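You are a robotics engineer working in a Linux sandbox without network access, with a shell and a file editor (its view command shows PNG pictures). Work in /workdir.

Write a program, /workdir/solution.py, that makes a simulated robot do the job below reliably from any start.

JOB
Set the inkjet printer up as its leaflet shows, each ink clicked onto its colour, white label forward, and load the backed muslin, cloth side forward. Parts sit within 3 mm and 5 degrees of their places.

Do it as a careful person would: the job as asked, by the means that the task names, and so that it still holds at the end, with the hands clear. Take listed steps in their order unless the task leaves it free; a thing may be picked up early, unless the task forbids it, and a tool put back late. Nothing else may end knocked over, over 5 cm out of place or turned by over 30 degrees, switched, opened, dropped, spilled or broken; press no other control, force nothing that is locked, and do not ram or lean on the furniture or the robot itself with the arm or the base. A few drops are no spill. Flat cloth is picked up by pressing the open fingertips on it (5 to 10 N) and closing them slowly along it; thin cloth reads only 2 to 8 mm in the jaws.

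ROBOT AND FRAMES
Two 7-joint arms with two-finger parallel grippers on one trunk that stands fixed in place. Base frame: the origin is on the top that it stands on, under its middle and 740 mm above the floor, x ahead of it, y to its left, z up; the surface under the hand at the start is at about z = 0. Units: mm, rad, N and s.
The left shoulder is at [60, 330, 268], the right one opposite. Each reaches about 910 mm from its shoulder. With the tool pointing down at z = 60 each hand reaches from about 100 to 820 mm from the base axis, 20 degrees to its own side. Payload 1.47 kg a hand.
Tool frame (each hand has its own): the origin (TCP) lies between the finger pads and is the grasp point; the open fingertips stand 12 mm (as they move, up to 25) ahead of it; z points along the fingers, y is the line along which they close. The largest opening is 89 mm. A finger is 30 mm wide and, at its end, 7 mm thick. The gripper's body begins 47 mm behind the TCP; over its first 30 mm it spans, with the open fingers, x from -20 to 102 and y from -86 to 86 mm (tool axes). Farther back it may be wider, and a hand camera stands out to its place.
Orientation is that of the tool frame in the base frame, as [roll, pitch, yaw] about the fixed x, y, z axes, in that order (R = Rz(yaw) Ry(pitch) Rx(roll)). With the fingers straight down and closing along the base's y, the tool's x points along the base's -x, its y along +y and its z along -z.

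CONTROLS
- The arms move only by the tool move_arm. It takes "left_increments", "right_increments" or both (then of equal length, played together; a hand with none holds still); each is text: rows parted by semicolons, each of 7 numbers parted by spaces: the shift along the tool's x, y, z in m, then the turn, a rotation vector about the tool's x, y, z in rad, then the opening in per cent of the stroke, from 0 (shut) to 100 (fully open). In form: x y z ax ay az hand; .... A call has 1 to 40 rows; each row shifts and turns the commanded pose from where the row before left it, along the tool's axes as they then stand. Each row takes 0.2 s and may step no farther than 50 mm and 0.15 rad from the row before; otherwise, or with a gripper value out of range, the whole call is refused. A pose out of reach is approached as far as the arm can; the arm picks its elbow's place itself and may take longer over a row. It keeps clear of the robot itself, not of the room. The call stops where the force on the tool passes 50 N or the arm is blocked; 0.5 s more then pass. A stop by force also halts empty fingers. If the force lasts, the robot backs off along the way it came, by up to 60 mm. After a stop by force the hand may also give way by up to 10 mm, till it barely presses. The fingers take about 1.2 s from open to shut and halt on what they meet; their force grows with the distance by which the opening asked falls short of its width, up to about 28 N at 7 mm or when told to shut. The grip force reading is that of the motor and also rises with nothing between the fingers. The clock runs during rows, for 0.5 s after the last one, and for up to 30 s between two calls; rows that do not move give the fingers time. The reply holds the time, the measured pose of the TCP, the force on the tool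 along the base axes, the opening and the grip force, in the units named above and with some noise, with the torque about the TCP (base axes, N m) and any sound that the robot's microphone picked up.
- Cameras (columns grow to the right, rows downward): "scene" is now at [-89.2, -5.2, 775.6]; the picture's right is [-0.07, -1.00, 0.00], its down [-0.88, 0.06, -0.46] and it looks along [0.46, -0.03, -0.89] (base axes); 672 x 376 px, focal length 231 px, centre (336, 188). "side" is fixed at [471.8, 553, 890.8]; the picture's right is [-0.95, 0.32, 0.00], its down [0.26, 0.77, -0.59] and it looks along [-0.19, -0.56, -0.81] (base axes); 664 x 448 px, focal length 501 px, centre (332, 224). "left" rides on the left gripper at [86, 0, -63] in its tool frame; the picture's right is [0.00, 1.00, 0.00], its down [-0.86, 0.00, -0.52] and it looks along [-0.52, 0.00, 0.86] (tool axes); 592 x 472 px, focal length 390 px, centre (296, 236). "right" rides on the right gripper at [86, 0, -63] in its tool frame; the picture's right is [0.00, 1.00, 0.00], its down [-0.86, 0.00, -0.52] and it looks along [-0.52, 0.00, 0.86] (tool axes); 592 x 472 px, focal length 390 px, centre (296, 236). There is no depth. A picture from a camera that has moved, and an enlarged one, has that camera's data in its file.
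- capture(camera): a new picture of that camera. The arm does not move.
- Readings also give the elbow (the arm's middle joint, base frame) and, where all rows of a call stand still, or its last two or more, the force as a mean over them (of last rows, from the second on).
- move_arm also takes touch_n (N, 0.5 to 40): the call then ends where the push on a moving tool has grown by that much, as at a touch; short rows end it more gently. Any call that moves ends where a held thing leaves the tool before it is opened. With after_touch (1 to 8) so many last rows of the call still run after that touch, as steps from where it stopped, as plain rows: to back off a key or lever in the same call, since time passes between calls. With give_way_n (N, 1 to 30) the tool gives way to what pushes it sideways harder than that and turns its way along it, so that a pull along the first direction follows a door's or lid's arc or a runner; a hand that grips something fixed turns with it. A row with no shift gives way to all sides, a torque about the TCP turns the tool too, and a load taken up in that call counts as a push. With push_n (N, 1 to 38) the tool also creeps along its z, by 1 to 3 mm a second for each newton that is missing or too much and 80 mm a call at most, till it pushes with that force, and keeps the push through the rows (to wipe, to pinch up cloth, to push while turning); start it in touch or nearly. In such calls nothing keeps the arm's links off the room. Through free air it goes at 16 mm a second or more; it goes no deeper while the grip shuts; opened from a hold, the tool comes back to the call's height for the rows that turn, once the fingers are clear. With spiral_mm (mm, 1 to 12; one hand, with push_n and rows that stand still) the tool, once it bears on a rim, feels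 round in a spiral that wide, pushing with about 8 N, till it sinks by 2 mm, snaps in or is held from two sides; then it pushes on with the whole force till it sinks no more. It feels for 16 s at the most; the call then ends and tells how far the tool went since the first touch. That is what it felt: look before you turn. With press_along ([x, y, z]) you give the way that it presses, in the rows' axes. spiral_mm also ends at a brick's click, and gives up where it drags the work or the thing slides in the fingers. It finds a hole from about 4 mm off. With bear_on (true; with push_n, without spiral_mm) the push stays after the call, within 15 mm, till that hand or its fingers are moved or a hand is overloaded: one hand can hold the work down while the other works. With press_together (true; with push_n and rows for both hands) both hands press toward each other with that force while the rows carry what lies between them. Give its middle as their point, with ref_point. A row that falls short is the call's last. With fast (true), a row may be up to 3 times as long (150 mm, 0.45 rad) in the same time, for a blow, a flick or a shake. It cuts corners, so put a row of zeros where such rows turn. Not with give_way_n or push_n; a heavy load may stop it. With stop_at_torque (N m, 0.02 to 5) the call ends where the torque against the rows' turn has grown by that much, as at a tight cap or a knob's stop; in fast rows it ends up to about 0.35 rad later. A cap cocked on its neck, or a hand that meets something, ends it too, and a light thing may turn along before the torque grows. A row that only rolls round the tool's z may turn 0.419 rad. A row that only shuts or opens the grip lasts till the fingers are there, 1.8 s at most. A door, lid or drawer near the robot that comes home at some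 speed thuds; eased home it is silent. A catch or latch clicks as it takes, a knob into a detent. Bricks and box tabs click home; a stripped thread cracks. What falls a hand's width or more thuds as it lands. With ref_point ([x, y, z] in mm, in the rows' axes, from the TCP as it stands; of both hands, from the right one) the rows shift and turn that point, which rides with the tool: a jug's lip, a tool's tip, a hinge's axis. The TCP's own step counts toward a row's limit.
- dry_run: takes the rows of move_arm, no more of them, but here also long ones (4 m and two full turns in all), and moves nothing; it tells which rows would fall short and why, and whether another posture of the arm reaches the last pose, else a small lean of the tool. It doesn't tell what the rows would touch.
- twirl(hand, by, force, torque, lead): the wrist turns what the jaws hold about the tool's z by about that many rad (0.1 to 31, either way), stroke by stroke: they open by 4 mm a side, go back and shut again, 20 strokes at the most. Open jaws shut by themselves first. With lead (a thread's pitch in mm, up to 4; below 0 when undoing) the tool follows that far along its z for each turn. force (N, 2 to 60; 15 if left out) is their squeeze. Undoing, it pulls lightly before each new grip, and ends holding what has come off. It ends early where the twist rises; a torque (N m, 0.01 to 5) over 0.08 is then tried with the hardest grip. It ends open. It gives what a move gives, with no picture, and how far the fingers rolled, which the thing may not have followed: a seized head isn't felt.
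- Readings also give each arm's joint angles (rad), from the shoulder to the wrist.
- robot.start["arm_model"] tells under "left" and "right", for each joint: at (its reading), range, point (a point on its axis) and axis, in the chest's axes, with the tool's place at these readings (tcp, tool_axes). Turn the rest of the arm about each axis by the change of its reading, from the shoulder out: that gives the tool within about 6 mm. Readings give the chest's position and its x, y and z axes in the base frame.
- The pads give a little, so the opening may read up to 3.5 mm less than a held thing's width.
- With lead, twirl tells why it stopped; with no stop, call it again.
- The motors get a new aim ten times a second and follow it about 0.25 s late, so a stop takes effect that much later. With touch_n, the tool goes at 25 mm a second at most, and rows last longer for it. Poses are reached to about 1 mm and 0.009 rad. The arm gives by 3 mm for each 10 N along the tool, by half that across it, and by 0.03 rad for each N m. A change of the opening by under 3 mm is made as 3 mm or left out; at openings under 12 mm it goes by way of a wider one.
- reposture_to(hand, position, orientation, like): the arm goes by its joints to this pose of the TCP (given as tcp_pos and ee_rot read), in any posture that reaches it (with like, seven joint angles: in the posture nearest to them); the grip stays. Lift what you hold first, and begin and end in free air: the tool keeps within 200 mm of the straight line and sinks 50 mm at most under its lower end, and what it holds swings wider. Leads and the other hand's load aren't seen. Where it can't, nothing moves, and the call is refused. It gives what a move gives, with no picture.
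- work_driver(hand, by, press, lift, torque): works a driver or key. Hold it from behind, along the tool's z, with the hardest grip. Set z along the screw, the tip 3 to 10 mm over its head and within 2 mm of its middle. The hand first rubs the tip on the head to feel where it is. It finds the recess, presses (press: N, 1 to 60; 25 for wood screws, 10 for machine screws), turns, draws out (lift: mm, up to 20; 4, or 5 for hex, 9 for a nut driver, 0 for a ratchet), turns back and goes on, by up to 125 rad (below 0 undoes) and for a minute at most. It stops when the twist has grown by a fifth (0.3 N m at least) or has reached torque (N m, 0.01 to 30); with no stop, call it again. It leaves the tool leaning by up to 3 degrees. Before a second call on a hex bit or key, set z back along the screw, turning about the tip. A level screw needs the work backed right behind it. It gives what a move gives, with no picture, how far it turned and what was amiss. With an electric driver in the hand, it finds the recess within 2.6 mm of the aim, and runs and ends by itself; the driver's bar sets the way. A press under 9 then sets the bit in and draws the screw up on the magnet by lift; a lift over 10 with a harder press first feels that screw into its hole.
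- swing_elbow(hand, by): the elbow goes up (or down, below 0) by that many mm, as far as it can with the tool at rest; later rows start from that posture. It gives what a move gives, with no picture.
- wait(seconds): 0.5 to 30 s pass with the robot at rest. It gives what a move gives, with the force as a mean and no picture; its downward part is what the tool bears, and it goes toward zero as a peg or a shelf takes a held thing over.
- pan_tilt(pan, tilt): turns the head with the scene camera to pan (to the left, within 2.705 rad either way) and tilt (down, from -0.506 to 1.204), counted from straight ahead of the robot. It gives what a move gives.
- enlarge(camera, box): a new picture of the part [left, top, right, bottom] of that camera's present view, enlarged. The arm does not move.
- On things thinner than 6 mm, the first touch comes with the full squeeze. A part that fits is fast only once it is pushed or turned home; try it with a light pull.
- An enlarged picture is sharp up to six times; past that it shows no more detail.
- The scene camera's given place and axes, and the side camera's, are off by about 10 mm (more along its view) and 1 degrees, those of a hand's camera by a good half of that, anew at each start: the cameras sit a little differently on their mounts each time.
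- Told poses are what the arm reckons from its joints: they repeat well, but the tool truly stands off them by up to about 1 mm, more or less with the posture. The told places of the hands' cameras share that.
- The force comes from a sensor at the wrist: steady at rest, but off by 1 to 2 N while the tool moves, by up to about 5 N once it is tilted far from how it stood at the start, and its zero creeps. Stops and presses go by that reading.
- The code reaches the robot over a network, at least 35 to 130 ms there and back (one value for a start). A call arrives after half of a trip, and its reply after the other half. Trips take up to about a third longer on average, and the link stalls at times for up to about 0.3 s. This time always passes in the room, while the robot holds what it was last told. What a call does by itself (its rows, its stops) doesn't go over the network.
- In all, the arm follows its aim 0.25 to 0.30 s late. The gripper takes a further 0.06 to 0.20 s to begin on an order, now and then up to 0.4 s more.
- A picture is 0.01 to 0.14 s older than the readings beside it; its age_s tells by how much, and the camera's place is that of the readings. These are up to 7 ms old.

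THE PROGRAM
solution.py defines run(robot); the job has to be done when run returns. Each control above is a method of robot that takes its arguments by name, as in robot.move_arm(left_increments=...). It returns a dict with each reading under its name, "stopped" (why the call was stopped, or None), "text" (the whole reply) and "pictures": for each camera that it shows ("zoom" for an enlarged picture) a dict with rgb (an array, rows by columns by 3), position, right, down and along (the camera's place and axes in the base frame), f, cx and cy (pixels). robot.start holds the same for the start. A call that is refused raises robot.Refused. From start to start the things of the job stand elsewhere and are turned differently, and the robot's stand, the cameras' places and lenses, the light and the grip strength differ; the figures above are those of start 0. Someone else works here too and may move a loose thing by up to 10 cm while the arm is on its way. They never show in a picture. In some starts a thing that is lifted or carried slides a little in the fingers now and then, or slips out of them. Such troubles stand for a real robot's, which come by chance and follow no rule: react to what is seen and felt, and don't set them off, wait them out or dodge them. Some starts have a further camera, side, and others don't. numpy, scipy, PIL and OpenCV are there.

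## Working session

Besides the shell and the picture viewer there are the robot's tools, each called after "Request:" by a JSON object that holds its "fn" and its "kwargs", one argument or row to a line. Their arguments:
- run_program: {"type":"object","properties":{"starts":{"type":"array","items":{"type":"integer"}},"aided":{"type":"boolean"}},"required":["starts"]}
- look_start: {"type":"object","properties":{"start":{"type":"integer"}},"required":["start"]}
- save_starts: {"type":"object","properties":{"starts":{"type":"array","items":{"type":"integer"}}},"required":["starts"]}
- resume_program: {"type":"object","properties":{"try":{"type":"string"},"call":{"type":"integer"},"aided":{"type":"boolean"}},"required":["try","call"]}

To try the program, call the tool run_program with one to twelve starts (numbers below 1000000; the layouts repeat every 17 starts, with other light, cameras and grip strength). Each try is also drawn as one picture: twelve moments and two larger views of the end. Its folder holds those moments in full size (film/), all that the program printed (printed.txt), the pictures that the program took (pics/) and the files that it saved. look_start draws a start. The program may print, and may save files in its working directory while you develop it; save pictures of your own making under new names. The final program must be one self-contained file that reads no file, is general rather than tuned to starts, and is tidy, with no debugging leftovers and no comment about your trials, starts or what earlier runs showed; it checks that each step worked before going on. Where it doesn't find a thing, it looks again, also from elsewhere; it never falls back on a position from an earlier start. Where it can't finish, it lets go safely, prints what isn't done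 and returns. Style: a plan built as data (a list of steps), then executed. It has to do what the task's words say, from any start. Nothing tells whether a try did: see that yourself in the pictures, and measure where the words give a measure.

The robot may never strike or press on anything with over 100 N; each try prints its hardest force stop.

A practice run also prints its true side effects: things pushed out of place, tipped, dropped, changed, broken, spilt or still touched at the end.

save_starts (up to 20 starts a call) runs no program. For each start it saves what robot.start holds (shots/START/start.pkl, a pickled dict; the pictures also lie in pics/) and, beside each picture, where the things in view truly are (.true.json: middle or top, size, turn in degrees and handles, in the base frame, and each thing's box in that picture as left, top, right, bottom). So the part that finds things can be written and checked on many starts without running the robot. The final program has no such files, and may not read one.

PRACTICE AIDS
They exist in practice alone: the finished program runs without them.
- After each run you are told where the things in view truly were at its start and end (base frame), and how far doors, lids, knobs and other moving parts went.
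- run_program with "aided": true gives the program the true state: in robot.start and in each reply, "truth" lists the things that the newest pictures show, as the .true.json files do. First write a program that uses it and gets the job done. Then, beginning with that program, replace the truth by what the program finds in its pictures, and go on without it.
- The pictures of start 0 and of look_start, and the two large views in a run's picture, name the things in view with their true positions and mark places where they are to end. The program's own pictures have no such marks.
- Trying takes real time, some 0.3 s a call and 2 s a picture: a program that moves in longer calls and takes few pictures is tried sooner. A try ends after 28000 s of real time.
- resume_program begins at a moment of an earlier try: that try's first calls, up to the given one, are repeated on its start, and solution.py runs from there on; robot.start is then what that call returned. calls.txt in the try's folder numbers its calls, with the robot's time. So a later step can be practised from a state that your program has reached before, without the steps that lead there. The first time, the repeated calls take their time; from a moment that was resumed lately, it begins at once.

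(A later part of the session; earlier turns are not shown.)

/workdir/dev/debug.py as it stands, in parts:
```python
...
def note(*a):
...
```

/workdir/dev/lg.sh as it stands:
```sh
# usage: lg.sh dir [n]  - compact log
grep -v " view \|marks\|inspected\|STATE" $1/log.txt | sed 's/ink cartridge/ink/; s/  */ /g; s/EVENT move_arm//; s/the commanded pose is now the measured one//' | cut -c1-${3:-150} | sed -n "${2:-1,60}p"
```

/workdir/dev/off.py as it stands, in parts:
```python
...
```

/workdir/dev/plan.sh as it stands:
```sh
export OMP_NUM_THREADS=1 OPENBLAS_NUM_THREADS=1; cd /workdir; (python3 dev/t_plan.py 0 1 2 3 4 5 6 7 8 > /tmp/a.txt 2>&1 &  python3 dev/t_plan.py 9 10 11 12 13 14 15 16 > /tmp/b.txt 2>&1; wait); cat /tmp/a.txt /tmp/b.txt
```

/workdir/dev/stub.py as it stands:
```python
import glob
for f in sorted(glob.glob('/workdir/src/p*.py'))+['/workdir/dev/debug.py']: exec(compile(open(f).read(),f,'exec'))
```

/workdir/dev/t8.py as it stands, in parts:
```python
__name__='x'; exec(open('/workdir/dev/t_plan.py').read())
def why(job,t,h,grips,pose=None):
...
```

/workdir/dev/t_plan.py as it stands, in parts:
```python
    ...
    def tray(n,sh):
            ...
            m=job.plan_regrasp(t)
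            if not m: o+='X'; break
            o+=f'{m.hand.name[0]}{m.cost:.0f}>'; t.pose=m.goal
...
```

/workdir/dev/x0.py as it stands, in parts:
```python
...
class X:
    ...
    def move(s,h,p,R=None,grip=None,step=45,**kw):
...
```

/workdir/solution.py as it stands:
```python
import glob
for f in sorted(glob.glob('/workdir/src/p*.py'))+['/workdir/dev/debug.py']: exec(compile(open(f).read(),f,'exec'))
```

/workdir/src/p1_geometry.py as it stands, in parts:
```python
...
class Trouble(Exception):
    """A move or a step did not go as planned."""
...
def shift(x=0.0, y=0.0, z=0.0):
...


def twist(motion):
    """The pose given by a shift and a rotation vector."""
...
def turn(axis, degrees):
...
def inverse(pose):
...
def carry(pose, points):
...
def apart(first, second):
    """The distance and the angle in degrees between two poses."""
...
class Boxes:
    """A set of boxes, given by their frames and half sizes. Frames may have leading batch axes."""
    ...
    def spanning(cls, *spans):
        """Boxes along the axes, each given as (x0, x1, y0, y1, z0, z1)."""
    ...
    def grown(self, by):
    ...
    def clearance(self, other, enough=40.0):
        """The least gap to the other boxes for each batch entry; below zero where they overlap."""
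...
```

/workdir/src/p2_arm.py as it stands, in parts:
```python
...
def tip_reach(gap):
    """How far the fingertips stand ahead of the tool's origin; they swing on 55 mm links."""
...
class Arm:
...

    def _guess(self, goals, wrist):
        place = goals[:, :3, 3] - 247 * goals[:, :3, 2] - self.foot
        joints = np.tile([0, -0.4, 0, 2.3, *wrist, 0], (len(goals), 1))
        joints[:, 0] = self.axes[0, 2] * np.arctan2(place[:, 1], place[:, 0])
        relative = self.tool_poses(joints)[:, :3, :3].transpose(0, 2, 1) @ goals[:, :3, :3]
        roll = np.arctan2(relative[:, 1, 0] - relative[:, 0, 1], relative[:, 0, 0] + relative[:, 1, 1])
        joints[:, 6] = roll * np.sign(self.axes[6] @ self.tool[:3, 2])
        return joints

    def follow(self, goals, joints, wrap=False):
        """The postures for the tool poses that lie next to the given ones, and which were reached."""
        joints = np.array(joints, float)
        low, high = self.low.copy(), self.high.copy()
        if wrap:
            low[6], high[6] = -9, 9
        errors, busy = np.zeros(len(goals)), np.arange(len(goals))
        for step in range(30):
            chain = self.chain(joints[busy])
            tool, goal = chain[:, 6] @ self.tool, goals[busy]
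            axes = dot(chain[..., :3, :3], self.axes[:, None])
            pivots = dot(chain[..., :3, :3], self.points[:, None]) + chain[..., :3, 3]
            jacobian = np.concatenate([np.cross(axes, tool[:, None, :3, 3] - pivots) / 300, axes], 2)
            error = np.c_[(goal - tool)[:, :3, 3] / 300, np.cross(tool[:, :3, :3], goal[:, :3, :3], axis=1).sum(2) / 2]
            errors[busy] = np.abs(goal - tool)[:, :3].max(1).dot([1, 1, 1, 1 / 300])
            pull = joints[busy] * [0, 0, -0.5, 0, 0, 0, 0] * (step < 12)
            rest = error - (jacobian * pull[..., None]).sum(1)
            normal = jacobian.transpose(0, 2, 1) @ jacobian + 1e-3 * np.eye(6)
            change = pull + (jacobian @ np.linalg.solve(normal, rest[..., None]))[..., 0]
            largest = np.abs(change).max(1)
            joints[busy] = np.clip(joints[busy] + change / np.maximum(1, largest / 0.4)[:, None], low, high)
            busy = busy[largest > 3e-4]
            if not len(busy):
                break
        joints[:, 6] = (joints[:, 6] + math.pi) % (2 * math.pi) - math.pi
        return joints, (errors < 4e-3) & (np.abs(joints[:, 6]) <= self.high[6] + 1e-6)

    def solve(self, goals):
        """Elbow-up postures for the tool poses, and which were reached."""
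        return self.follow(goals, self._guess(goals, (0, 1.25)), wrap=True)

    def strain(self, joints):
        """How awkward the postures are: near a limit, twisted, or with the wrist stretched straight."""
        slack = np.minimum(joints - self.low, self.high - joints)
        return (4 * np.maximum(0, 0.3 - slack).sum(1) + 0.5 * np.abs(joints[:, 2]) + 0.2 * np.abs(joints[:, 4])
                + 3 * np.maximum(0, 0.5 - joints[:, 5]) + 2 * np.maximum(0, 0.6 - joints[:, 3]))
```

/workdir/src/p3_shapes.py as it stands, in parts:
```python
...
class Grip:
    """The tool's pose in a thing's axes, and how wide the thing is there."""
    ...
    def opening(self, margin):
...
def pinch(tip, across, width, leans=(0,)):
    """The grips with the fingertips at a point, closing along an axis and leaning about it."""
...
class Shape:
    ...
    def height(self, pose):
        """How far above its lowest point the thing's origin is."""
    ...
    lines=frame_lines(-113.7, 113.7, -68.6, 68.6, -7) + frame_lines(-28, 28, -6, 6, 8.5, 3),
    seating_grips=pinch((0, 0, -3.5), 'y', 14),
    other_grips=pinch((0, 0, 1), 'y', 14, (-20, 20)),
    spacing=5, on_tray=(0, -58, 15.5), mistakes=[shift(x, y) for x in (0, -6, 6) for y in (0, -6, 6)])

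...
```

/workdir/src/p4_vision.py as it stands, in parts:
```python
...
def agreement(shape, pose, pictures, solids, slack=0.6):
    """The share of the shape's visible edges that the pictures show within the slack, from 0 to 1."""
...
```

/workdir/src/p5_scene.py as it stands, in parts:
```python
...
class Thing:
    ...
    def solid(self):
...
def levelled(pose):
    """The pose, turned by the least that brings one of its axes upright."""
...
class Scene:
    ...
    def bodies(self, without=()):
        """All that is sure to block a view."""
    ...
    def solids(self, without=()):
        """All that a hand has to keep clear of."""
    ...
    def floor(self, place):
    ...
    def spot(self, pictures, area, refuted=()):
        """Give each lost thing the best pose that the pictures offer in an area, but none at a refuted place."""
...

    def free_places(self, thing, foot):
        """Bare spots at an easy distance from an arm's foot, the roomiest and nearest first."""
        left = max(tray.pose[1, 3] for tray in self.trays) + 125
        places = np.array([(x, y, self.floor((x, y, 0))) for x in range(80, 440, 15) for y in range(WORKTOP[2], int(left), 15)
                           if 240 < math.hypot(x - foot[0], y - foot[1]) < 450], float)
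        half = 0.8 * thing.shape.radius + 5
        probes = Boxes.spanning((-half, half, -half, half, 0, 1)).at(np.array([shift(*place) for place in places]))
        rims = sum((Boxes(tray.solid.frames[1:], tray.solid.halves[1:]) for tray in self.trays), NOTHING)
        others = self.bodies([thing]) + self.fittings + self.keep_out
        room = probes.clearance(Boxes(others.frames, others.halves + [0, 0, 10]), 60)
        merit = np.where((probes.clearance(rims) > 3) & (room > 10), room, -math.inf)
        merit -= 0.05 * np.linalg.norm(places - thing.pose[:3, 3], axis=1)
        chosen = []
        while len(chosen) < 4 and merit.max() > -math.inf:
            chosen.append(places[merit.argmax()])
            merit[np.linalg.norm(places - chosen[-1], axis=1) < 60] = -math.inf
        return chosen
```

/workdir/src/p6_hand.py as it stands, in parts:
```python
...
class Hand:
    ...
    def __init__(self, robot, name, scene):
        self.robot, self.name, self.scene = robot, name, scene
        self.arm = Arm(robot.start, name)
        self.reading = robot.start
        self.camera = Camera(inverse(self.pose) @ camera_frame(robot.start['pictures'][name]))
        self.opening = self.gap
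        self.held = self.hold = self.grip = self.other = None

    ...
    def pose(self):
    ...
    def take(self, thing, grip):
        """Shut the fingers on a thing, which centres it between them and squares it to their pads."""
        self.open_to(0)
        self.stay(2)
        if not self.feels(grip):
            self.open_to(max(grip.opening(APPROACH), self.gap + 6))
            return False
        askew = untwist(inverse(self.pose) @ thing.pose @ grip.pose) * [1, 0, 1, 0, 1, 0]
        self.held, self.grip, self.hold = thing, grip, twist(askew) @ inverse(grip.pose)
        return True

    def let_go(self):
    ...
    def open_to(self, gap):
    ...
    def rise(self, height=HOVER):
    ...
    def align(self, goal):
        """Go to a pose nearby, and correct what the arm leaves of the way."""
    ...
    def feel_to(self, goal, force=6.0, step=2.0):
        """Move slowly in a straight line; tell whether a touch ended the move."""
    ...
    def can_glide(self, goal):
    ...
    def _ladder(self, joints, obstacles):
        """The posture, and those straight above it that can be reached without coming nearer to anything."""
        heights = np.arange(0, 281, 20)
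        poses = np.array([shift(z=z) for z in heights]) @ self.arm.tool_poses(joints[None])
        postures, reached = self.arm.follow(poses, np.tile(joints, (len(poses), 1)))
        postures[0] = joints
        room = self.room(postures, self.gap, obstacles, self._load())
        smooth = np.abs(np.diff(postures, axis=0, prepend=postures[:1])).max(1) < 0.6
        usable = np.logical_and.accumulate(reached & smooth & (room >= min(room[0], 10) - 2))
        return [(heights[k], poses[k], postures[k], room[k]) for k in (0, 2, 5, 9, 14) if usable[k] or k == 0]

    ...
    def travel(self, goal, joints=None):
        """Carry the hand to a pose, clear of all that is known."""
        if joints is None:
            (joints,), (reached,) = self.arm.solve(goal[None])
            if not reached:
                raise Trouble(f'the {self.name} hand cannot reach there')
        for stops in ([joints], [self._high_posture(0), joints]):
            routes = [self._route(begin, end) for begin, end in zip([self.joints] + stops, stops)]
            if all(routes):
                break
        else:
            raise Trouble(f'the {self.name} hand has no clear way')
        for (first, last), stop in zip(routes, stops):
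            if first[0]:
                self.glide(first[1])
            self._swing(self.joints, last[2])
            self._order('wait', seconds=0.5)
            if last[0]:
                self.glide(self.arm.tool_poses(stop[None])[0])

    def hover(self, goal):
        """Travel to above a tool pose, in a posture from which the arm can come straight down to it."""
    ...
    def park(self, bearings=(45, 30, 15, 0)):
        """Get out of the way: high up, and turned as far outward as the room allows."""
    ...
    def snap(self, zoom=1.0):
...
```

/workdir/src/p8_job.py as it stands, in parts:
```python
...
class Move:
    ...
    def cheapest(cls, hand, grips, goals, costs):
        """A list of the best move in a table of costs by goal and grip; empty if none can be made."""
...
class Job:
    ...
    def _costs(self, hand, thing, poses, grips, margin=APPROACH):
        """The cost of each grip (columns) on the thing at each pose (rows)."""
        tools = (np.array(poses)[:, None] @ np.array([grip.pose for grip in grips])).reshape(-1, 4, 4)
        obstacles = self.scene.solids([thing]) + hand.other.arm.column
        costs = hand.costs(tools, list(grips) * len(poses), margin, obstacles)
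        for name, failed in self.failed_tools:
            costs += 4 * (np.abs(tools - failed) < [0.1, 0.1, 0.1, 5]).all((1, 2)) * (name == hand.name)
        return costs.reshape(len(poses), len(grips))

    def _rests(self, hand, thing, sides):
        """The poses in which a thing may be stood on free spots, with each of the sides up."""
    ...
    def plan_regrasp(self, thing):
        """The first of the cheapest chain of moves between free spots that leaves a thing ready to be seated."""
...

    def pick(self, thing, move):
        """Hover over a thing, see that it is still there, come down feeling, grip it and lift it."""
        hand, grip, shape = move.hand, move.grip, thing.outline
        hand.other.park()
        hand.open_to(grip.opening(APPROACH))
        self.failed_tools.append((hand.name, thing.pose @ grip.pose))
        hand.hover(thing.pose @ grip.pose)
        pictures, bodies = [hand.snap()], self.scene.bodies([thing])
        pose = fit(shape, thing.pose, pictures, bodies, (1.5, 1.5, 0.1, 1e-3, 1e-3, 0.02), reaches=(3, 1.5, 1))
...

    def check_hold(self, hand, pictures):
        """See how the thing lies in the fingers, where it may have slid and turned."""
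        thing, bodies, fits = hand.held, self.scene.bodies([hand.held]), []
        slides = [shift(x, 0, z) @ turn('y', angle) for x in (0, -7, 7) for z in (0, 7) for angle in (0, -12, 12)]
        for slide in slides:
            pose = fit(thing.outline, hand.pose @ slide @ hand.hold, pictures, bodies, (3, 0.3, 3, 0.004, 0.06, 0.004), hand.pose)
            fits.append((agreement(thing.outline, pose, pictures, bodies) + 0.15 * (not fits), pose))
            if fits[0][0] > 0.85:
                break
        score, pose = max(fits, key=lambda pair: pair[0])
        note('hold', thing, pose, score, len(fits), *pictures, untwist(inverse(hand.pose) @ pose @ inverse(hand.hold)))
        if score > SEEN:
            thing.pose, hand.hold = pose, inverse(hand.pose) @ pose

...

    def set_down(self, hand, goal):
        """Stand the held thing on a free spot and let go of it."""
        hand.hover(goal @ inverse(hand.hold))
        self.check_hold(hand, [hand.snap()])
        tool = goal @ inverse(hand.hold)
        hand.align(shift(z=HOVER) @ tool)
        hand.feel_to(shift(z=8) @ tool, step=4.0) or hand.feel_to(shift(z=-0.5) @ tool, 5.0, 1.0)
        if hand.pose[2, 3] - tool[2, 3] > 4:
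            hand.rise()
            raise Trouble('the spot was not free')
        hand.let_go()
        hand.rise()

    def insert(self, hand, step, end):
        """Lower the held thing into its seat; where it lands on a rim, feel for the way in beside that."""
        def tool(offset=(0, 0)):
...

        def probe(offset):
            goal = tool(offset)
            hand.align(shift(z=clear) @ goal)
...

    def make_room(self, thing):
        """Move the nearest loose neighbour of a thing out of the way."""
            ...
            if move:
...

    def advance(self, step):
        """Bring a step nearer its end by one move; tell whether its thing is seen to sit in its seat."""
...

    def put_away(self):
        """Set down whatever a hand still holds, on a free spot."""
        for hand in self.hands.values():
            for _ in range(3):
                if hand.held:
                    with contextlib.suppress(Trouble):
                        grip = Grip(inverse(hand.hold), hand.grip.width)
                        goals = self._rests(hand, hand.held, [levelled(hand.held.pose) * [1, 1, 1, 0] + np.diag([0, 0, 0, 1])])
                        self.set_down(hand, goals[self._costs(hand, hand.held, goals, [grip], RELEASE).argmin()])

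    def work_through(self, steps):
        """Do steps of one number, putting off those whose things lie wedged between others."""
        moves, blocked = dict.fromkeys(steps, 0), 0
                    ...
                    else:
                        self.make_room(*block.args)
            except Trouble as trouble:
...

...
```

```bash
cd /workdir; cat > dev/ed.py <<'E'
def sub(f,a,b,n=1):
    import glob; f=glob.glob(f'/workdir/src/p{f}_*')[0] if isinstance(f,int) else f
    s=open(f).read(); assert s.count(a)>=1,(f,a); open(f,'w').write(s.replace(a,b) if n==0 else s.replace(a,b,n))
def between(f,a,b,new):
    import glob; f=glob.glob(f'/workdir/src/p{f}_*')[0] if isinstance(f,int) else f
    s=open(f).read(); i=s.index(a); j=s.index(b,i) if b else len(s); open(f,'w').write(s[:i]+new+s[j:])
E
python3 - <<'E'
exec(open('/workdir/dev/ed.py').read())
between(2,"    def follow(","    def strain(",'''    def follow(self, goals, joints, roll='limited'):
        """The postures for the tool poses that lie next to the given ones, and which were reached.

        The last joint is limited to its range, may go round freely, or is held.
        """
        joints = np.array(joints, float)
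        low, high = self.low.copy(), self.high.copy()
        if roll == 'free':
            low[6], high[6] = -9, 9
        errors, busy = np.zeros(len(goals)), np.arange(len(goals))
        for step in range(30):
            if not len(busy):
                break
            chain = self.chain(joints[busy])
            tool, goal = chain[:, 6] @ self.tool, goals[busy]
            axes = dot(chain[..., :3, :3], self.axes[:, None])
            pivots = dot(chain[..., :3, :3], self.points[:, None]) + chain[..., :3, 3]
            jacobian = np.concatenate([np.cross(axes, tool[:, None, :3, 3] - pivots) / 300, axes], 2)
            jacobian[:, 6] *= roll != 'held'
            error = np.c_[(goal - tool)[:, :3, 3] / 300, np.cross(tool[:, :3, :3], goal[:, :3, :3], axis=1).sum(2) / 2]
            errors[busy] = np.abs(goal - tool)[:, :3].max(1).dot([1, 1, 1, 1 / 300])
            pull = joints[busy] * [0, 0, -0.5, 0, 0, 0, 0] * (step < 12 and roll != 'held')
            rest = error - (jacobian * pull[..., None]).sum(1)
            normal = jacobian.transpose(0, 2, 1) @ jacobian + 1e-3 * np.eye(6)
            change = pull + (jacobian @ np.linalg.solve(normal, rest[..., None]))[..., 0]
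            largest = np.abs(change).max(1)
            joints[busy] = np.clip(joints[busy] + change / np.maximum(1, largest / 0.4)[:, None], low, high)
            busy = busy[largest > 3e-4]
        joints[:, 6] = (joints[:, 6] + math.pi) % (2 * math.pi) - math.pi
        return joints, errors < 4e-3

    def solve(self, goals, near=None):
        """Elbow-up postures for the tool poses, and which were reached. The elbow swings to spare the last joint."""
        if near is None:
            joints, reached = self.follow(goals, self._guess(goals, (0, 1.25)), 'free')
        else:
            joints, reached = self.follow(goals, near)
        limit = self.high[6] - 0.05
        over = np.abs(joints[:, 6]) > limit
        joints[:, 6] = np.clip(joints[:, 6], -limit, limit)
        joints[over], reached[over] = self.follow(goals[over], joints[over], 'held')
        return joints, reached

''')
sub(2,"def _guess(self, goals, wrist):","def _guess(self, goals):")
sub(2,"[0, -0.4, 0, 2.3, *wrist, 0]","[0, -0.4, 0, 2.3, 0, 1.25, 0]")
sub(2,"self._guess(goals, (0, 1.25))","self._guess(goals)")
sub(2,"def follow(","def _follow("); sub(2,"self.follow(","self._follow(",0)
sub(6,"self.arm.follow(","self.arm.solve(",0)
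sub(3,"""    seating_grips=pinch((0, 0, -3.5), 'y', 14),
    other_grips=pinch((0, 0, 1), 'y', 14, (-20, 20)),
""","""    seating_grips=pinch((0, 0, -3.5), 'y', 14) + pinch((0, 0, -1), 'y', 14, (-12, 12)) + pinch((0, 0, 1), 'y', 14, (-20, 20)),
""")
between(5,"    def free_places(",None,'''    def free_places(self, thing, foot):
        """Bare spots at an easy distance from an arm's foot; first those with most room for the thing and the hand."""
        left = max(tray.pose[1, 3] for tray in self.trays) + 125
        places = np.array([(x, y, self.floor((x, y, 0))) for x in range(80, 440, 15) for y in range(WORKTOP[2], int(left), 15)
                           if 240 < math.hypot(x - foot[0], y - foot[1]) < 450], float)
        half, frames = 0.8 * thing.shape.radius + 5, np.array([shift(*place) for place in places])
        probes = Boxes.spanning((-half, half, -half, half, 0, 1)).at(frames)
        rims = sum((Boxes(tray.solid.frames[1:], tray.solid.halves[1:]) for tray in self.trays), NOTHING)
        others = self.bodies([thing]) + self.fittings + self.keep_out
        room = probes.clearance(others.grown([0, 0, 10]), 45)
        tall = others.frames[:, 2, 3] + others.halves[:, 2] > 60
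        headroom = probes.clearance(Boxes(others.frames[tall], others.halves[tall]).grown([0, 0, 10]), 110)
        merit = np.where((probes.clearance(rims) > 3) & (room > 10), room + 0.5 * headroom, -math.inf)
        merit -= 0.02 * np.linalg.norm(places - thing.pose[:3, 3], axis=1)
        chosen = []
        while len(chosen) < 4 and merit.max() > -math.inf:
            chosen.append(places[merit.argmax()])
            merit[np.linalg.norm(places - chosen[-1], axis=1) < 60] = -math.inf
        return chosen
''')
sub(8,"    def pick(self",'''    def plan_drag(self, thing):
        """A slide of a thing under the shut fingertips, to where a grip fits it; None if there is none."""
        top = shift(*thing.pose[:2, 3], carry(thing.pose, thing.shape.corners)[:, 2].max() + 3)
        grips = [Grip(inverse(thing.pose) @ top @ turn('z', yaw) @ turn('y', 180 + lean) @ shift(15 * np.sign(lean), 0, -tip_reach(0)), 0)
                 for yaw in range(0, 360, 15) for lean in (-45, -30, -15, 0, 15, 30)]
        obstacles = self.scene.solids([thing]) + sum((hand.arm.column for hand in self.hands.values()), NOTHING)
        raised, goals = shift(z=1.5) @ thing.pose, []
        for angle, length in itertools.product(np.radians(range(0, 360, 30)), (30, 60)):
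            path = [shift(*share * length * np.array([math.cos(angle), math.sin(angle)])) for share in (0, 0.2, 0.5, 1)]
            room = thing.shape.solid.at(np.array(path) @ raised).clearance(obstacles)
            if room.min() > min(room[0], 1) - 0.2 and room[-1] > 1:
                goals.append(path[-1] @ thing.pose)
        if not goals or thing.shape.height(thing.pose) > 12:
            return None
        ahead = np.min([self._costs(hand, thing, goals, thing.shape.other_grips) for hand in self.hands.values()], (0, 2))
        moves = [move for hand in self.hands.values() for move in Move.cheapest(
            hand, grips, goals, self._costs(hand, thing, [thing.pose], grips) + self._costs(hand, thing, goals, grips) + ahead[:, None])]
        return min(moves, key=lambda move: move.cost, default=None)

    def pick(self''')
sub('/workdir/dev/t_plan.py',"            if not m: o+='X'; break","""            if not m: m=job.plan_drag(t); o+='drag'
            if not m: o+='X'; break""")
E
sh dev/plan.sh
```

```text
0: feed:R3 wast:r9>R0 prin:L1 blac:L0 grey:L0 blue:r5>L0 pink:r10>r5>L0 yell:R1 red :r10>r6>L0 cove:R0 shee:L1 musl:R0  10s
1: feed:R3 wast:L0 prin:R1 blac:R0 grey:r12>r6>R0 blue:R0 pink:r10>r5>R0 yell:r5>R0 red :r9>r5>R0 cove:L0 shee:L1 musl:L0  13s
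2: feed:R3 wast:R0 prin:L1 blac:L0 grey:r13>r5>R0 blue:L0 pink:R1 yell:r10>r5>R0 red :r9>r6>L0 cove:R0 shee:L1 musl:L0  13s
3: feed:L3 wast:L0 prin:R1 blac:R0 grey:r6>R0 blue:r7>R0 pink:r7>R0 yell:dragl0>r7>R0 red :r5>R0 cove:L0 shee:L1 musl:L0  5s
4: feed:R3 wast:R0 prin:L1 blac:r8>r5>R0 grey:r7>R0 blue:L0 pink:r5>R0 yell:r9>r5>R0 red :r6>R0 cove:R0 shee:L1 musl:L0  11s
5: feed:L3 wast:L0 prin:L1 blac:r8>r5>L0 grey:L0 blue:r9>r5>L0 pink:r6>L0 yell:r9>r5>L0 red :r10>r5>R0 cove:R0 shee:L1 musl:L0  18s
6: feed:R3 wast:R2 prin:R2 blac:r3>L0 grey:r4>L0 blue:r9>r5>R1 pink:r7>R1 yell:r5>R1 red :r9>r6>R2 cove:L0 shee:R1 musl:R0  11s
7: feed:R3 wast:L2 prin:R3 blac:r7>R0 grey:r10>r6>R0 blue:L0 pink:r5>L0 yell:r5>L0 red :r10>r5>R0 cove:L1 shee:L1 musl:L0  11s
8: feed:L3 wast:L0 prin:R1 blac:R0 grey:r11>r7>R1 blue:L1 pink:r10>r6>R0 yell:r11>L0 red :r10>r6>L0 cove:R0 shee:L1 musl:L0  14s
9: feed:R3 wast:L0 prin:L1 blac:L0 grey:r5>L0 blue:r6>L0 pink:r12>r5>L0 yell:r6>L0 red :r5>L0 cove:R1 shee:L1 musl:L0  7s
10: feed:L3 wast:R1 prin:L1 blac:L0 grey:r13>R0 blue:L0 pink:r9>r5>R1 yell:r9>r6>R0 red :r16>r6>R1 cove:R0 shee:L1 musl:L0  14s
11: feed:L3 wast:R2 prin:L1 blac:r11>r5>R0 grey:r7>R0 blue:r5>R0 yell:r6>R0 red :r10>R0 cove:R0 shee:L1 musl:L0  6s
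12: feed:R3 wast:L0 prin:L1 blac:L0 grey:r18>r7>R1 blue:L0 pink:r12>r6>L0 yell:r7>L0 red :r10>r5>R0 cove:R0 shee:L1 musl:R0  13s
13: feed:R3 wast:R1 prin:R1 blac:r9>r5>R0 grey:r9>r5>R0 blue:r9>r6>L0 pink:r6>R0 yell:r10>r6>R0 red :r9>r6>R0 cove:R0 shee:L1 musl:R0  20s
14: feed:R3 wast:R0 prin:L1 blac:L0 grey:r10>R0 blue:r6>R0 pink:r12>L0 yell:r6>R1 red :r12>r6>R3 cove:R0 shee:L1 musl:L0  7s
15: feed:R3 wast:R1 prin:L1 blac:L0 grey:L0 blue:r11>r7>R1 pink:r15>r5>R0 yell:r11>r7>L0 red :r11>r7>L0 cove:R0 shee:L1 musl:L0  17s
16: feed:R3 wast:R0 prin:L1 blac:r10>r6>R1 grey:r19>r7>R1 blue:L0 pink:r5>R0 yell:r8>r5>L0 red :r5>L0 cove:R0 shee:L1 musl:L0  14s
```

```bash
cd /workdir; python3 - <<'E'
exec(open('/workdir/dev/ed.py').read())
between(8,"    def pick(self","    def check_hold",'''    def approach(self, thing, move):
        """Hover over a thing, see that it is still there, and come down to the grip, feeling for anything in the way."""
        hand, grip, shape = move.hand, move.grip, thing.outline
        hand.other.park()
        hand.open_to(grip.opening(APPROACH))
        self.failed_tools.append((hand.name, thing.pose @ grip.pose))
        hand.hover(thing.pose @ grip.pose)
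        pictures, bodies = [hand.snap()], self.scene.bodies([thing])
        pose = fit(shape, thing.pose, pictures, bodies, (1.5, 1.5, 0.1, 1e-3, 1e-3, 0.02), reaches=(3, 1.5, 1))
        score = agreement(shape, pose, pictures, bodies)
        note('hover', thing, pose, score, pictures[0], hand.name, hand.pose[:3, 2])
        thing.inspected = thing.clicked = False
        if score < 0.35 or apart(pose, thing.pose)[0] > 3.5:
            raise Trouble(f'the {thing.name} is no longer where it was')
        thing.pose, goal = pose, pose @ grip.pose
        hand.align(shift(z=HOVER) @ goal)
        if not hand.can_glide(goal):
            raise Trouble(f'the {hand.name} arm cannot come down to the {thing.name}')
        hand.feel_to(goal, step=3.0)
        if apart(hand.pose, goal)[0] > 2.5:
            hand.rise()
            for other in self.loose:
                other.inspected = False
            raise Trouble(f'the fingers met something on their way to the {thing.name}')

    def pick(self, thing, move):
        self.approach(thing, move)
        taken = move.hand.take(thing, move.grip)
        if taken:
            self.failed_tools.pop()
        move.hand.rise()
        if not taken:
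            raise Trouble(f'the fingers missed the {thing.name}')

    def drag(self, thing, move):
        """Bear lightly on a thing with the shut fingertips and slide it along."""
        hand = move.hand
        self.approach(thing, move)
        hand.open_to(0)
        if hand.feel_to(shift(z=-8) @ hand.pose, 4.0, 1.0):
            hand.feel_to(shift(*(move.goal - thing.pose)[:2, 3], -3.5) @ hand.pose, 25.0, 3.0)
            note('drag', hand.reading[hand.name + '_contact_force'])
            thing.pose = move.goal
        hand.rise()

''')
between(8,"    def set_down","    def insert",'''    def set_down(self, hand, goal, anyhow=False):
        """Stand the held thing on a free spot, or anyhow on whatever it meets there, and let go of it."""
        hand.hover(goal @ inverse(hand.hold))
        self.check_hold(hand, [hand.snap()])
        tool = goal @ inverse(hand.hold)
        hand.align(shift(z=HOVER) @ tool)
        if not hand.feel_to(shift(z=8) @ tool, step=4.0):
            hand.feel_to(shift(z=-1) @ tool, 4.0, 1.0)
        note('down', hand.held, hand.held.pose, hand.pose[2, 3] - tool[2, 3])
        if hand.pose[2, 3] - tool[2, 3] > 5 and not anyhow:
            hand.rise()
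            raise Trouble('the spot was not free')
        hand.let_go()
        hand.rise()

''')
between(8,"    def make_room","    def advance",'''    def free(self, thing):
        """Slide a thing that no grip fits into the open, or else move its nearest loose neighbour away."""
        move = self.plan_drag(thing)
        if move:
            return self.drag(thing, move)
        others = [other for other in self.loose if other is not thing and other.pose is not None]
        for other in sorted(others, key=lambda other: thing.solid.clearance(other.solid, 80)):
            move = thing.solid.clearance(other.solid, 80) < 60 and self.plan_regrasp(other)
            if move:
                self.pick(other, move)
                return self.set_down(move.hand, move.goal)
        thing.inspected = False
        raise Trouble(f'no grip fits the {thing.name} where it lies')

''')
sub(8,"self.make_room(*block.args)","self.free(*block.args)")
between(8,"    def put_away","    def work_through",'''    def put_away(self):
        """Set down whatever a hand still holds, where it came from or else on a free spot."""
        for hand in (hand for hand in self.hands.values() if hand.held):
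            thing, grip = hand.held, Grip(inverse(hand.hold), hand.grip.width)
            goals = self._rests(hand, thing, [levelled(thing.pose) * [1, 1, 1, 0] + np.diag([0, 0, 0, 1])])
            goals = [goals[k] for k in np.argsort(self._costs(hand, thing, goals, [grip], RELEASE)[:, 0])[:2]]
            for attempt, goal in enumerate([hand.source, *goals, hand.source]):
                if hand.held:
                    with contextlib.suppress(Trouble):
                        self.set_down(hand, goal, anyhow=attempt > 1)

''')
sub(8,"tools = (np.array(poses)[:, None]","tools = (np.reshape(poses, (-1, 1, 4, 4))")
sub(6,"self.held = self.hold = self.grip = self.other = None","self.held = self.hold = self.grip = self.source = self.other = None")
sub(6,"self.held, self.grip, self.hold = thing, grip, twist(askew) @ inverse(grip.pose)","self.held, self.grip, self.source, self.hold = thing, grip, thing.pose, twist(askew) @ inverse(grip.pose)")
E
echo /workdir/runs/015_start19/state1133.pkl > dev/resume.txt; cp dev/stub.py solution.py; sed -n 1130,1136p runs/015_start19/calls.txt | cut -c1-100
```

```text
1130 1447.0 s move_arm
1131 1448.8 s move_arm
1132 1449.8 s move_arm
1133 1451.3 s move_arm
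1134 1452.7 s move_arm
1135 1455.9 s reposture_to
1136 1457.0 s wait
```

Request:
{"fn": "resume_program", "kwargs": {
  "try": "015_start19",
  "call": 1133,
  "aided": true
}}

```text
start 19: the program ran to its end; ended at 3590 s after 1636 calls; force stops 0; side effects: none; picture: runs/016_start19/film.png
truly, at the start (base frame, mm): inkjet printer middle [321.0, -27.0, 48.0], turned -85.0 degrees; feed roller middle [440.0, -330.0, 22.0], turned -90.0 degrees; waste ink pad middle [370.0, -400.0, 28.0], turned -90.0 degrees; print head middle [370.0, -290.0, 17.0], turned -90.0 degrees; printer cover middle [282.0, 272.0, 16.0], turned -91.0 degrees; sheet support middle [445.0, 269.0, 59.0], turned -91.0 degrees; backed muslin sheet middle [397.0, 270.0, 80.0], turned -91.0 degrees; black ink cartridge middle [303.0, -260.0, 26.0], turned -90.0 degrees; grey ink cartridge middle [151.0, -414.0, 7.0], turned 4.0 degrees; blue ink cartridge middle [303.0, -330.0, 26.0], turned -90.0 degrees; pink ink cartridge middle [293.0, -474.0, 20.0], turned 95.0 degrees; yellow ink cartridge middle [257.0, -371.0, 13.0], turned -21.0 degrees; red ink cartridge middle [232.0, -258.0, 13.0], turned 82.0 degrees; printer leaflet middle [607.0, -331.0, 133.0], turned -92.0 degrees; ink tank board middle [335.0, -330.0, 15.0], turned -90.0 degrees; green t-shirt middle [326.0, -612.0, 32.0], its own corners (two of the hem, then the upper outer ends) [[331.0, -691.0, 1.0], [322.0, -619.0, 1.0], [424.0, -562.0, 1.0], [249.0, -667.0, 1.0]], the middle of its top edge [348.0, -528.0, 5.0], 20% lying open
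truly, at the end (base frame, mm): inkjet printer middle [321.0, -27.0, 48.0], turned -85.0 degrees; feed roller middle [343.0, -25.0, 66.0], turned -84.0 degrees; waste ink pad middle [293.0, -102.0, 56.0], turned 95.0 degrees; print head middle [282.0, 4.0, 48.0], turned -85.0 degrees; printer cover middle [282.0, 272.0, 16.0], turned -91.0 degrees; sheet support middle [445.0, 269.0, 59.0], turned -91.0 degrees; backed muslin sheet middle [397.0, 270.0, 80.0], turned -91.0 degrees; black ink cartridge middle [278.0, 49.0, 62.0], turned -84.0 degrees; grey ink cartridge middle [280.0, 31.0, 62.0], turned -84.0 degrees; blue ink cartridge middle [281.0, 13.0, 62.0], turned -85.0 degrees; pink ink cartridge middle [283.0, -5.0, 62.0], turned -85.0 degrees; yellow ink cartridge middle [287.0, -39.0, 65.0], turned -85.0 degrees; red ink cartridge middle [356.0, -265.0, 26.0], turned 122.0 degrees; green t-shirt middle [326.0, -612.0, 32.0], its own corners (two of the hem, then the upper outer ends) [[331.0, -691.0, 1.0], [322.0, -619.0, 1.0], [424.0, -562.0, 1.0], [249.0, -667.0, 1.0]], the middle of its top edge [348.0, -528.0, 5.0], 20% lying open; ink tank board middle [336.0, -330.0, 15.0], turned -90.0 degrees
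grey ink: the left hand fell short: None
yellow ink: the ink cartridge slipped out of the fingers
yellow ink: the yellow ink does not go into its seat
yellow ink: the ink cartridge slipped out of the fingers
yellow ink: the yellow ink does not go into its seat
red ink: something is in the way of the red ink
red ink: something is in the way of the red ink
red ink: something is in the way of the red ink
red ink: something is in the way of the red ink
red ink: something is in the way of the red ink
red ink: something is in the way of the red ink
red ink: something is in the way of the red ink
red ink: something is in the way of the red ink
red ink: something is in the way of the red ink
red ink: something is in the way of the red ink
red ink: something is in the way of the red ink
red ink: something is in the way of the red ink
Stopped: the red ink could not be put in its seat
undone ['grey ink', 'yellow ink', 'red ink', 'cover', 'sheet support', 'muslin sheet']
```

```bash
cd /workdir; sh dev/lg.sh runs/016_start19 1,120 165
```

```text
1158 1481s advance grey ink None 464.96 -55.68 121.05
1167 1497s hover ink (151.0,-415.8,7.0|-23/90) 0.78 o6 right [-0.03 0.49 -0.87] ~grey i[-0.03 -1.79 -0.04]
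1177 1512s REFUSED reposture_to it found no way there; nothing moved
1177 1512s refused swing [-1.12, -0.75, -0.04, 2.22, 0.19, 2.15, 0.44] [0.05, -0.04, -0.0, 2.46, 0.03, 1.24, 0.04] [ 151.24 -424.04 380.58] [ 329.24 -310. 106.04]
1185 1527s hold ink (322.5,-310.4,83.2|32/90) 0.87 1 o7 [1.2 0.7 -0.7|0.0 0.8 0.1] ~grey i[ 3.5 -0.36 0.18]
1191 1537s down ink (320.1,-310.0,13.5|-167/90) 0.45 ~grey i[ 3.13 -0.02 -0.52]
1201 1550s advance grey ink [0.65 0.65 0.67] 344.37 -49.68 175.64
1209 1563s hover ink (318.1,-310.4,13.0|-94/90) 0.83 o10 right [ 0.02 0.87 -0.5 ] ~grey i[ 1.09 -0.42 0. ]
1225 1584s hold ink (319.0,-310.4,93.1|0/3) 0.86 1 o11 [-0.6 0.5 2.4|-0.2 2.5 0.1] ~grey i[-1. -0.37 -1.93]
1229 1592s down ink (319.4,-309.7,25.0|0/0) -1.01 ~grey i[-1.59 0.28 -1.01]
1239 1603s advance grey ink [0.6 0.62 0.67] 344.73 -36.68 85.25
1250 1616s hover ink (319.7,-311.1,26.0|0/0) 0.84 o14 left [-0. -0. -1.] ~grey i[-0.31 -1.1 0. ]
1266 1635s hold ink (281.6,30.4,142.6|-85/0) 0.90 1 o15 [-0.9 -1.3 0.3|-0.2 0.0 -0.1] ~grey i[-0.36 -1.56 -0.41]
1266 1635s host printer (321.2,-28.3,-0.2|-84/0) 0.72 o16 [0.3 -0.2 0.0|0.0 -0.0 -0.2] ~inkjet[ 0.2 -1.26 -48.16]
1266 1635s host print head (281.9,2.3,47.8|-84/0) 0.80 o17 [0.5 0.1 0.0|-0.0 -0.0 0.0] ~print [-0.14 -1.66 -0.17]
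1272 1642s hold ink (276.9,28.4,87.2|-84/1) 0.92 1 o18 [1.4 -0.1 -1.3|-0.0 0.9 0.0] ~grey i[-2.1 -1.63 1.2 ]
1272 1642s host printer (321.0,-28.2,-0.2|-84/0) 0.74 o19 [-0.0 -0.1 0.0|-0.0 0.0 -0.0] ~inkjet[ 0.05 -1.25 -48.16]
1272 1642s host print head (281.7,2.5,47.8|-84/0) 0.72 o20 [0.3 0.0 0.0|0.0 -0.0 0.0] ~print [-0.35 -1.51 -0.17]
1277 1648s insert (0, 0) 5.87 [0.4 -0.7 16.9|0.3 0.2 -0.3] [0.2, -0.1, 0.5]
1282 1653s insert (-1, 0) 6.07 [-1.0 0.0 17.1|0.1 -0.2 0.2] [0.1, 0.0, 0.0]
1287 1659s insert (0, -1) 2.27 [-0.2 -1.8 13.3|-0.3 -0.1 -0.0] [-0.7, 0.7, 3.5]
1292 1665s insert (-1, -1) 1.67 [-0.8 -1.9 12.7|0.3 0.4 -0.0] [0.4, -0.3, 0.6]
1297 1671s insert (0, -2) 2.77 [0.3 -2.7 13.8|0.1 -0.0 -0.0] [0.7, 0.4, -0.4]
1302 1676s insert (1, -1) 3.37 [0.7 -1.7 14.4|0.0 0.1 -0.1] [0.7, 0.0, 0.0]
1307 1682s insert (-1, -2) 1.87 [-0.5 -2.6 12.9|0.0 0.1 -0.0] [0.9, -0.3, 0.1]
1312 1688s insert (1, -2) 3.87 [1.1 -2.5 14.9|0.0 0.1 -0.0] [0.8, 0.2, 0.2]
1317 1693s insert (1, 0) 5.77 [1.7 -0.1 16.8|-0.3 -0.3 0.4] [0.1, -0.3, 0.5]
1322 1699s insert (-2, -1) 2.57 [-0.9 -1.8 13.6|0.3 -0.6 -0.0] [-0.4, -1.7, 2.8]
1327 1704s insert (0, -3) 4.67 [-0.1 -3.6 15.7|0.3 0.3 0.0] [3.4, 0.2, 0.1]
1332 1710s insert (0, 1) 6.87 [0.3 2.2 17.9|-0.3 -0.1 0.0] [0.5, -0.1, 0.4]
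1337 1714s insert (2, -1) 5.37 [2.1 -1.5 16.4|0.1 -0.1 0.5] [0.8, -0.1, 0.2]
1342 1720s insert (-1, -1) 2.07 [-0.9 -2.5 13.1|0.1 -0.1 0.0] [1.0, -0.1, -0.1]
1351 1733s top 12.14 [1.5, 0.0, 0.6]
1352 1734s push 4.64 [-2.8, 4.2, 37.3]
1354 1736s PRINT grey ink: the left hand fell short: None
1362 1746s advance grey ink [0.6 0.63 0.67] 2.35 5.10 0.70
1374 1764s top 5.54 [0.7, 0.0, 0.5]
1375 1766s  None snap
1375 1766s push 0.14 [1.5, 2.8, 28.9]
1378 1771s top 0.54 [0.9, -0.2, 0.3]
1386 1782s advance grey ink [0.53 0.52 0.51] 0.68 1.22 90.00
1386 1782s advance yellow ink [1.02 0.87 0.23] 363.20 -48.83 132.77
1397 1801s hover ink (379.8,-375.1,13.0|28/90) 0.85 o25 right [-0.24 -0.11 -0.96] ~yellow[ 1.85 -1.09 -0.01]
1413 1819s hold ink (335.5,-311.8,81.8|-94/90) 0.91 1 o26 [-0.0 1.4 0.7|0.0 0.0 0.1] ~yellow[ 0.52 -0.78 -1.18]
1419 1829s down ink (334.7,-309.8,12.0|74/90) -0.99 ~yellow[ 0.68 -0.77 -1.01]
1429 1839s advance yellow ink [0.96 0.83 0.15] 289.97 -48.83 116.40
1437 1848s hover ink (335.3,-310.3,13.0|-0/90) 0.84 o29 right [-0.5 0. -0.87] ~yellow[ 1.3 -1.34 -0.03]
1447 1863s EVENT reposture_to stopped (right hand): the held thing left the tool;  None
1447 1863s PRINT yellow ink: the ink slipped out of the fingers
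1463 1883s advance yellow ink [1. 0.86 0.13] 283.22 -48.83 96.70
1471 1891s hover ink (348.3,-300.7,13.0|-32/90) 0.84 o32 right [-0.36 0.35 -0.86] ~yellow[ 0.26 -1.67 -0.04]
1487 1912s hold ink (350.8,-282.0,96.1|90/1) 0.94 1 o33 [-1.4 1.0 -1.5|0.1 0.5 0.1] ~yellow[ 0.84 -1.04 2.13]
1493 1922s down ink (350.0,-280.5,28.0|90/0) 1.93 ~yellow[ 1.01 -0.52 2.01]
1503 1934s advance yellow ink [1.05 0.91 0.16] 264.75 -35.83 174.56
1515 1949s hover ink (349.8,-280.9,26.0|91/0) 0.82 o36 left [ 0. 0. -1.] ~yellow[ 0.82 -0.89 0.01]
1532 1971s hold ink (280.9,-26.2,144.0|-84/2) 0.95 1 o37 [4.5 -1.3 -1.4|-0.1 -2.3 -0.1] ~yellow[-3.15 -1.17 4. ]
1532 1971s host printer (320.8,-28.4,-0.2|-84/0) 0.73 o38 [0.1 -0.2 0.0|0.0 -0.0 -0.1] ~inkjet[ -0.19 -1.36 -48.16]
1532 1971s host print head (281.7,2.6,47.8|-84/0) 0.80 o39 [0.2 0.3 -0.0|-0.0 0.0 0.0] ~print [-0.28 -1.39 -0.17]
1538 1978s hold ink (285.2,-23.9,84.0|-84/3) 0.93 1 o40 [-1.9 -0.4 2.3|0.0 2.8 -0.0] ~yellow[-2.77 -1.86 2.02]
1538 1978s host printer (320.7,-28.4,-0.2|-84/0) 0.62 o41 [0.1 -0.1 0.0|0.0 -0.0 -0.0] ~inkjet[ -0.26 -1.43 -48.16]
1538 1978s host print head (281.7,2.6,47.8|-84/0) 0.75 o42 [0.1 0.3 -0.0|-0.0 -0.0 -0.0] ~print [-0.34 -1.37 -0.17]
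1543 1983s insert (0, 0) 7.64 [-0.0 0.7 18.6|-0.0 0.1 -0.3] [0.6, -0.1, 0.6]
1548 1988s insert (-1, 0) 5.34 [-0.6 -1.4 16.4|-0.4 0.1 0.1] [-1.5, -0.3, -0.1]
1553 1994s insert (-2, 0) 6.54 [-2.4 -0.8 17.5|-0.0 0.0 0.2] [0.0, 0.0, -0.1]
1558 1999s insert (-1, -1) 3.94 [-0.9 -1.8 14.9|-0.2 0.1 0.2] [0.1, -0.6, 0.7]
1563 2004s insert (-1, 1) 7.84 [-1.1 1.5 18.8|-0.3 0.1 0.0] [0.5, 0.0, 0.9]
1568 2010s insert (-2, -1) 4.04 [-1.6 -1.8 15.1|-0.0 -0.3 -0.1] [-0.2, -1.6, 0.8]
1573 2015s insert (-2, 1) 7.64 [-1.1 1.5 18.6|-0.0 -0.1 0.0] [0.8, 0.1, 1.0]
1578 2021s insert (0, -1) 2.94 [-0.3 -2.0 13.9|0.1 0.4 -0.3] [0.9, 0.0, 0.8]
1583 2027s insert (0, -2) 2.74 [0.5 -2.9 13.7|-0.0 -0.1 0.0] [1.0, -0.3, 0.8]
1588 2032s insert (1, -1) 4.04 [1.2 -2.0 15.0|-0.0 -0.0 0.0] [0.8, 0.1, 0.5]
1593 2039s insert (-1, -2) 2.94 [-0.2 -2.9 13.9|-0.0 -0.0 -0.1] [1.1, 0.1, 0.3]
1598 2045s insert (1, -2) 3.84 [0.7 -2.8 14.8|-0.0 -0.0 -0.1] [1.3, -0.1, 0.7]
1603 2050s insert (1, 0) 5.04 [0.7 -1.6 16.1|-0.3 0.1 -0.2] [-1.8, -0.3, -0.2]
1608 2056s insert (0, -2) 4.24 [1.1 -2.8 15.2|0.1 -0.0 0.3] [1.3, 0.0, 0.5]
1609 2058s PRINT yellow ink: the yellow ink does not go into its seat
1610 2062s EVENT reposture_to stopped (left hand): the held thing left the tool;  thud
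1628 2086s advance yellow ink [1.05 0.91 0.17] 277.57 -48.83 168.86
1636 2099s hover ink (325.5,-298.5,13.0|-104/90) 0.82 o45 right [ 0.15 0.85 -0.5 ] ~yellow[ 1.53 -0.46 0.01]
1645 2112s  stopped in row 5 (right hand): the held thing left the tool;  None
1645 2112s PRINT yellow ink: the ink slipped out of the fingers
1661 2136s advance yellow ink [1.05 0.91 0.16] 274.08 -48.83 168.96
1669 2149s hover ink (328.1,-294.8,13.0|-103/90) 0.84 o48 right [ 0.15 0.85 -0.5 ] ~yellow[ 1.11 -0.8 0.01]
1685 2171s hold ink (341.1,-399.1,96.3|-0/1) 0.80 18 o49 [4.6 0.1 -2.7|0.0 1.3 -0.0] ~yellow[ 6.09 -0.09 1.35]
1691 2180s down ink (334.8,-399.7,27.4|0/0) 1.43 ~yellow[5.76 0.32 1.41]
1701 2191s advance yellow ink [1.02 0.89 0.25] 380.00 -35.83 83.85
1709 2201s hover ink (328.7,-401.8,26.0|-0/0) 0.82 o52 right [-0. -0. -1.] ~yellow[ 0.69 -1.83 0. ]
1726 2224s hold ink (284.9,-24.6,144.4|-84/1) 0.90 1 o53 [-0.6 -0.2 -0.7|0.3 0.7 -0.1] ~yellow[-2.15 0.37 0.36]
1726 2224s host printer (321.2,-27.0,-0.2|-84/0) 0.71 o54 [-1.4 0.6 -0.0|0.0 -0.0 -0.2] ~inkjet[ 0.18 0.05 -48.16]
1726 2224s host print head (282.0,4.4,47.8|-84/0) 0.62 o55 [-0.1 0.1 -0.0|-0.0 0.0 0.0] ~print [-0. 0.38 -0.17]
1732 2231s hold ink (284.3,-24.0,86.1|-84/0) 0.93 1 o56 [0.4 -0.3 -0.6|0.2 0.4 -0.0] ~yellow[-2.7 0.01 1.15]
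1732 2231s host printer (320.7,-26.6,-0.2|-84/0) 0.54 o57 [-0.4 -0.5 0.0|0.0 -0.0 -0.1] ~inkjet[ -0.35 0.4 -48.16]
1732 2231s host print head (281.4,4.8,47.8|-84/0) 0.70 o58 [-0.0 0.0 0.0|-0.0 0.0 0.0] ~print [-0.56 0.78 -0.17]
1737 2236s insert (0, 0) 7.01 [-0.1 -0.1 18.0|0.0 0.2 0.1] [0.2, 1.4, 0.0]
1742 2241s insert (-1, 0) 7.11 [-1.3 0.7 18.1|-0.0 0.0 0.1] [0.6, 1.4, -0.3]
1747 2247s insert (0, -1) 2.61 [0.3 -2.3 13.6|0.4 -0.1 0.1] [0.4, 1.1, -0.2]
1752 2253s insert (-1, -1) 3.71 [-1.0 -1.9 14.7|-0.2 -0.1 0.1] [0.0, 1.2, -0.6]
1757 2258s insert (0, -2) 3.41 [-0.5 -2.9 14.4|-0.2 0.0 0.1] [0.8, 1.8, -0.3]
1762 2264s insert (1, -1) 2.91 [0.7 -2.1 13.9|0.0 0.3 0.2] [-1.4, 1.9, -0.3]
1767 2270s insert (-1, -2) 3.41 [-0.5 -2.9 14.4|-0.1 -0.1 -0.2] [1.5, 1.7, -0.5]
1772 2276s insert (1, -2) 3.21 [1.4 -3.2 14.2|-0.2 -0.1 -0.3] [1.0, 1.6, -0.7]
1777 2281s insert (1, 0) 7.11 [1.0 0.4 18.1|0.1 -0.1 -0.2] [0.5, 1.6, -0.5]
1782 2287s insert (-2, -1) 4.71 [-1.9 -1.5 15.7|-0.2 -0.5 0.2] [0.5, 1.3, -0.6]
1787 2293s insert (0, -3) 3.01 [-0.3 -3.2 14.0|0.2 0.0 0.3] [1.9, 1.8, -0.3]
1792 2298s insert (0, 1) 7.11 [-0.5 1.4 18.1|-0.3 0.0 -0.3] [0.4, 1.5, -0.2]
1797 2303s insert (2, -1) 3.21 [1.0 -2.0 14.2|-0.4 0.0 -0.0] [-0.1, 1.9, -0.5]
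1802 2309s insert (0, -1) 4.81 [0.7 -1.7 15.8|-0.3 0.0 -0.5] [0.6, 1.6, -1.4]
1803 2310s PRINT yellow ink: the yellow ink does not go into its seat
1811 2320s hold ink (328.0,-400.1,95.0|-0/1) 1.03 1 o59 [-0.1 1.3 1.6|0.1 -1.3 -0.1] ~yellow[-0.03 -1.1 -0.01]
1817 2330s down ink (328.3,-401.6,25.9|-0/0) -0.15 ~yellow[ 0.26 -0.58 -0.15]
1827 2341s advance yellow ink [1.01 0.88 0.19] 382.63 -35.83 83.69
1835 2350s hover ink (328.8,-402.1,26.0|-1/0) 0.85 o62 right [ 0. -0. -1.] ~yellow[ 0.78 -1.06 0.01]
1851 2371s hold ink (283.8,-22.8,144.2|-84/1) 0.93 1 o63 [-0.2 -0.3 -1.2|0.2 1.1 -0.1] ~yellow[-2.19 0.15 1.23]
1851 2371s host printer (321.0,-26.8,-0.2|-84/0) 0.69 o64 [0.3 0.4 -0.0|0.0 0.0 0.1] ~inkjet[ 0.04 0.16 -48.16]
1851 2371s host print head (281.9,4.4,47.8|-84/0) 0.62 o65 [0.1 0.1 -0.0|-0.0 -0.0 -0.0] ~print [-0.1 0.39 -0.17]
1857 2378s hold ink (283.9,-23.7,84.8|-84/1) 0.93 1 o66 [-0.2 -0.3 0.5|0.1 0.4 0.0] ~yellow[-3.14 0.28 0.82]
1857 2378s host printer (320.5,-26.6,-0.2|-84/0) 0.53 o67 [-0.3 -0.5 0.0|0.0 0.0 0.0] ~inkjet[ -0.47 0.38 -48.16]
1857 2378s host print head (281.3,4.4,47.8|-84/0) 0.69 o68 [0.2 0.1 -0.0|0.0 -0.0 -0.0] ~print [-0.67 0.45 -0.17]
1862 2384s insert (0, 0) 5.48 [-0.3 -0.5 16.5|0.1 -0.1 -0.0] [0.6, 1.4, -1.0]
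1867 2389s insert (-1, 0) 5.38 [-0.8 -0.6 16.4|0.0 -0.1 -0.0] [0.4, 1.3, -0.9]
```

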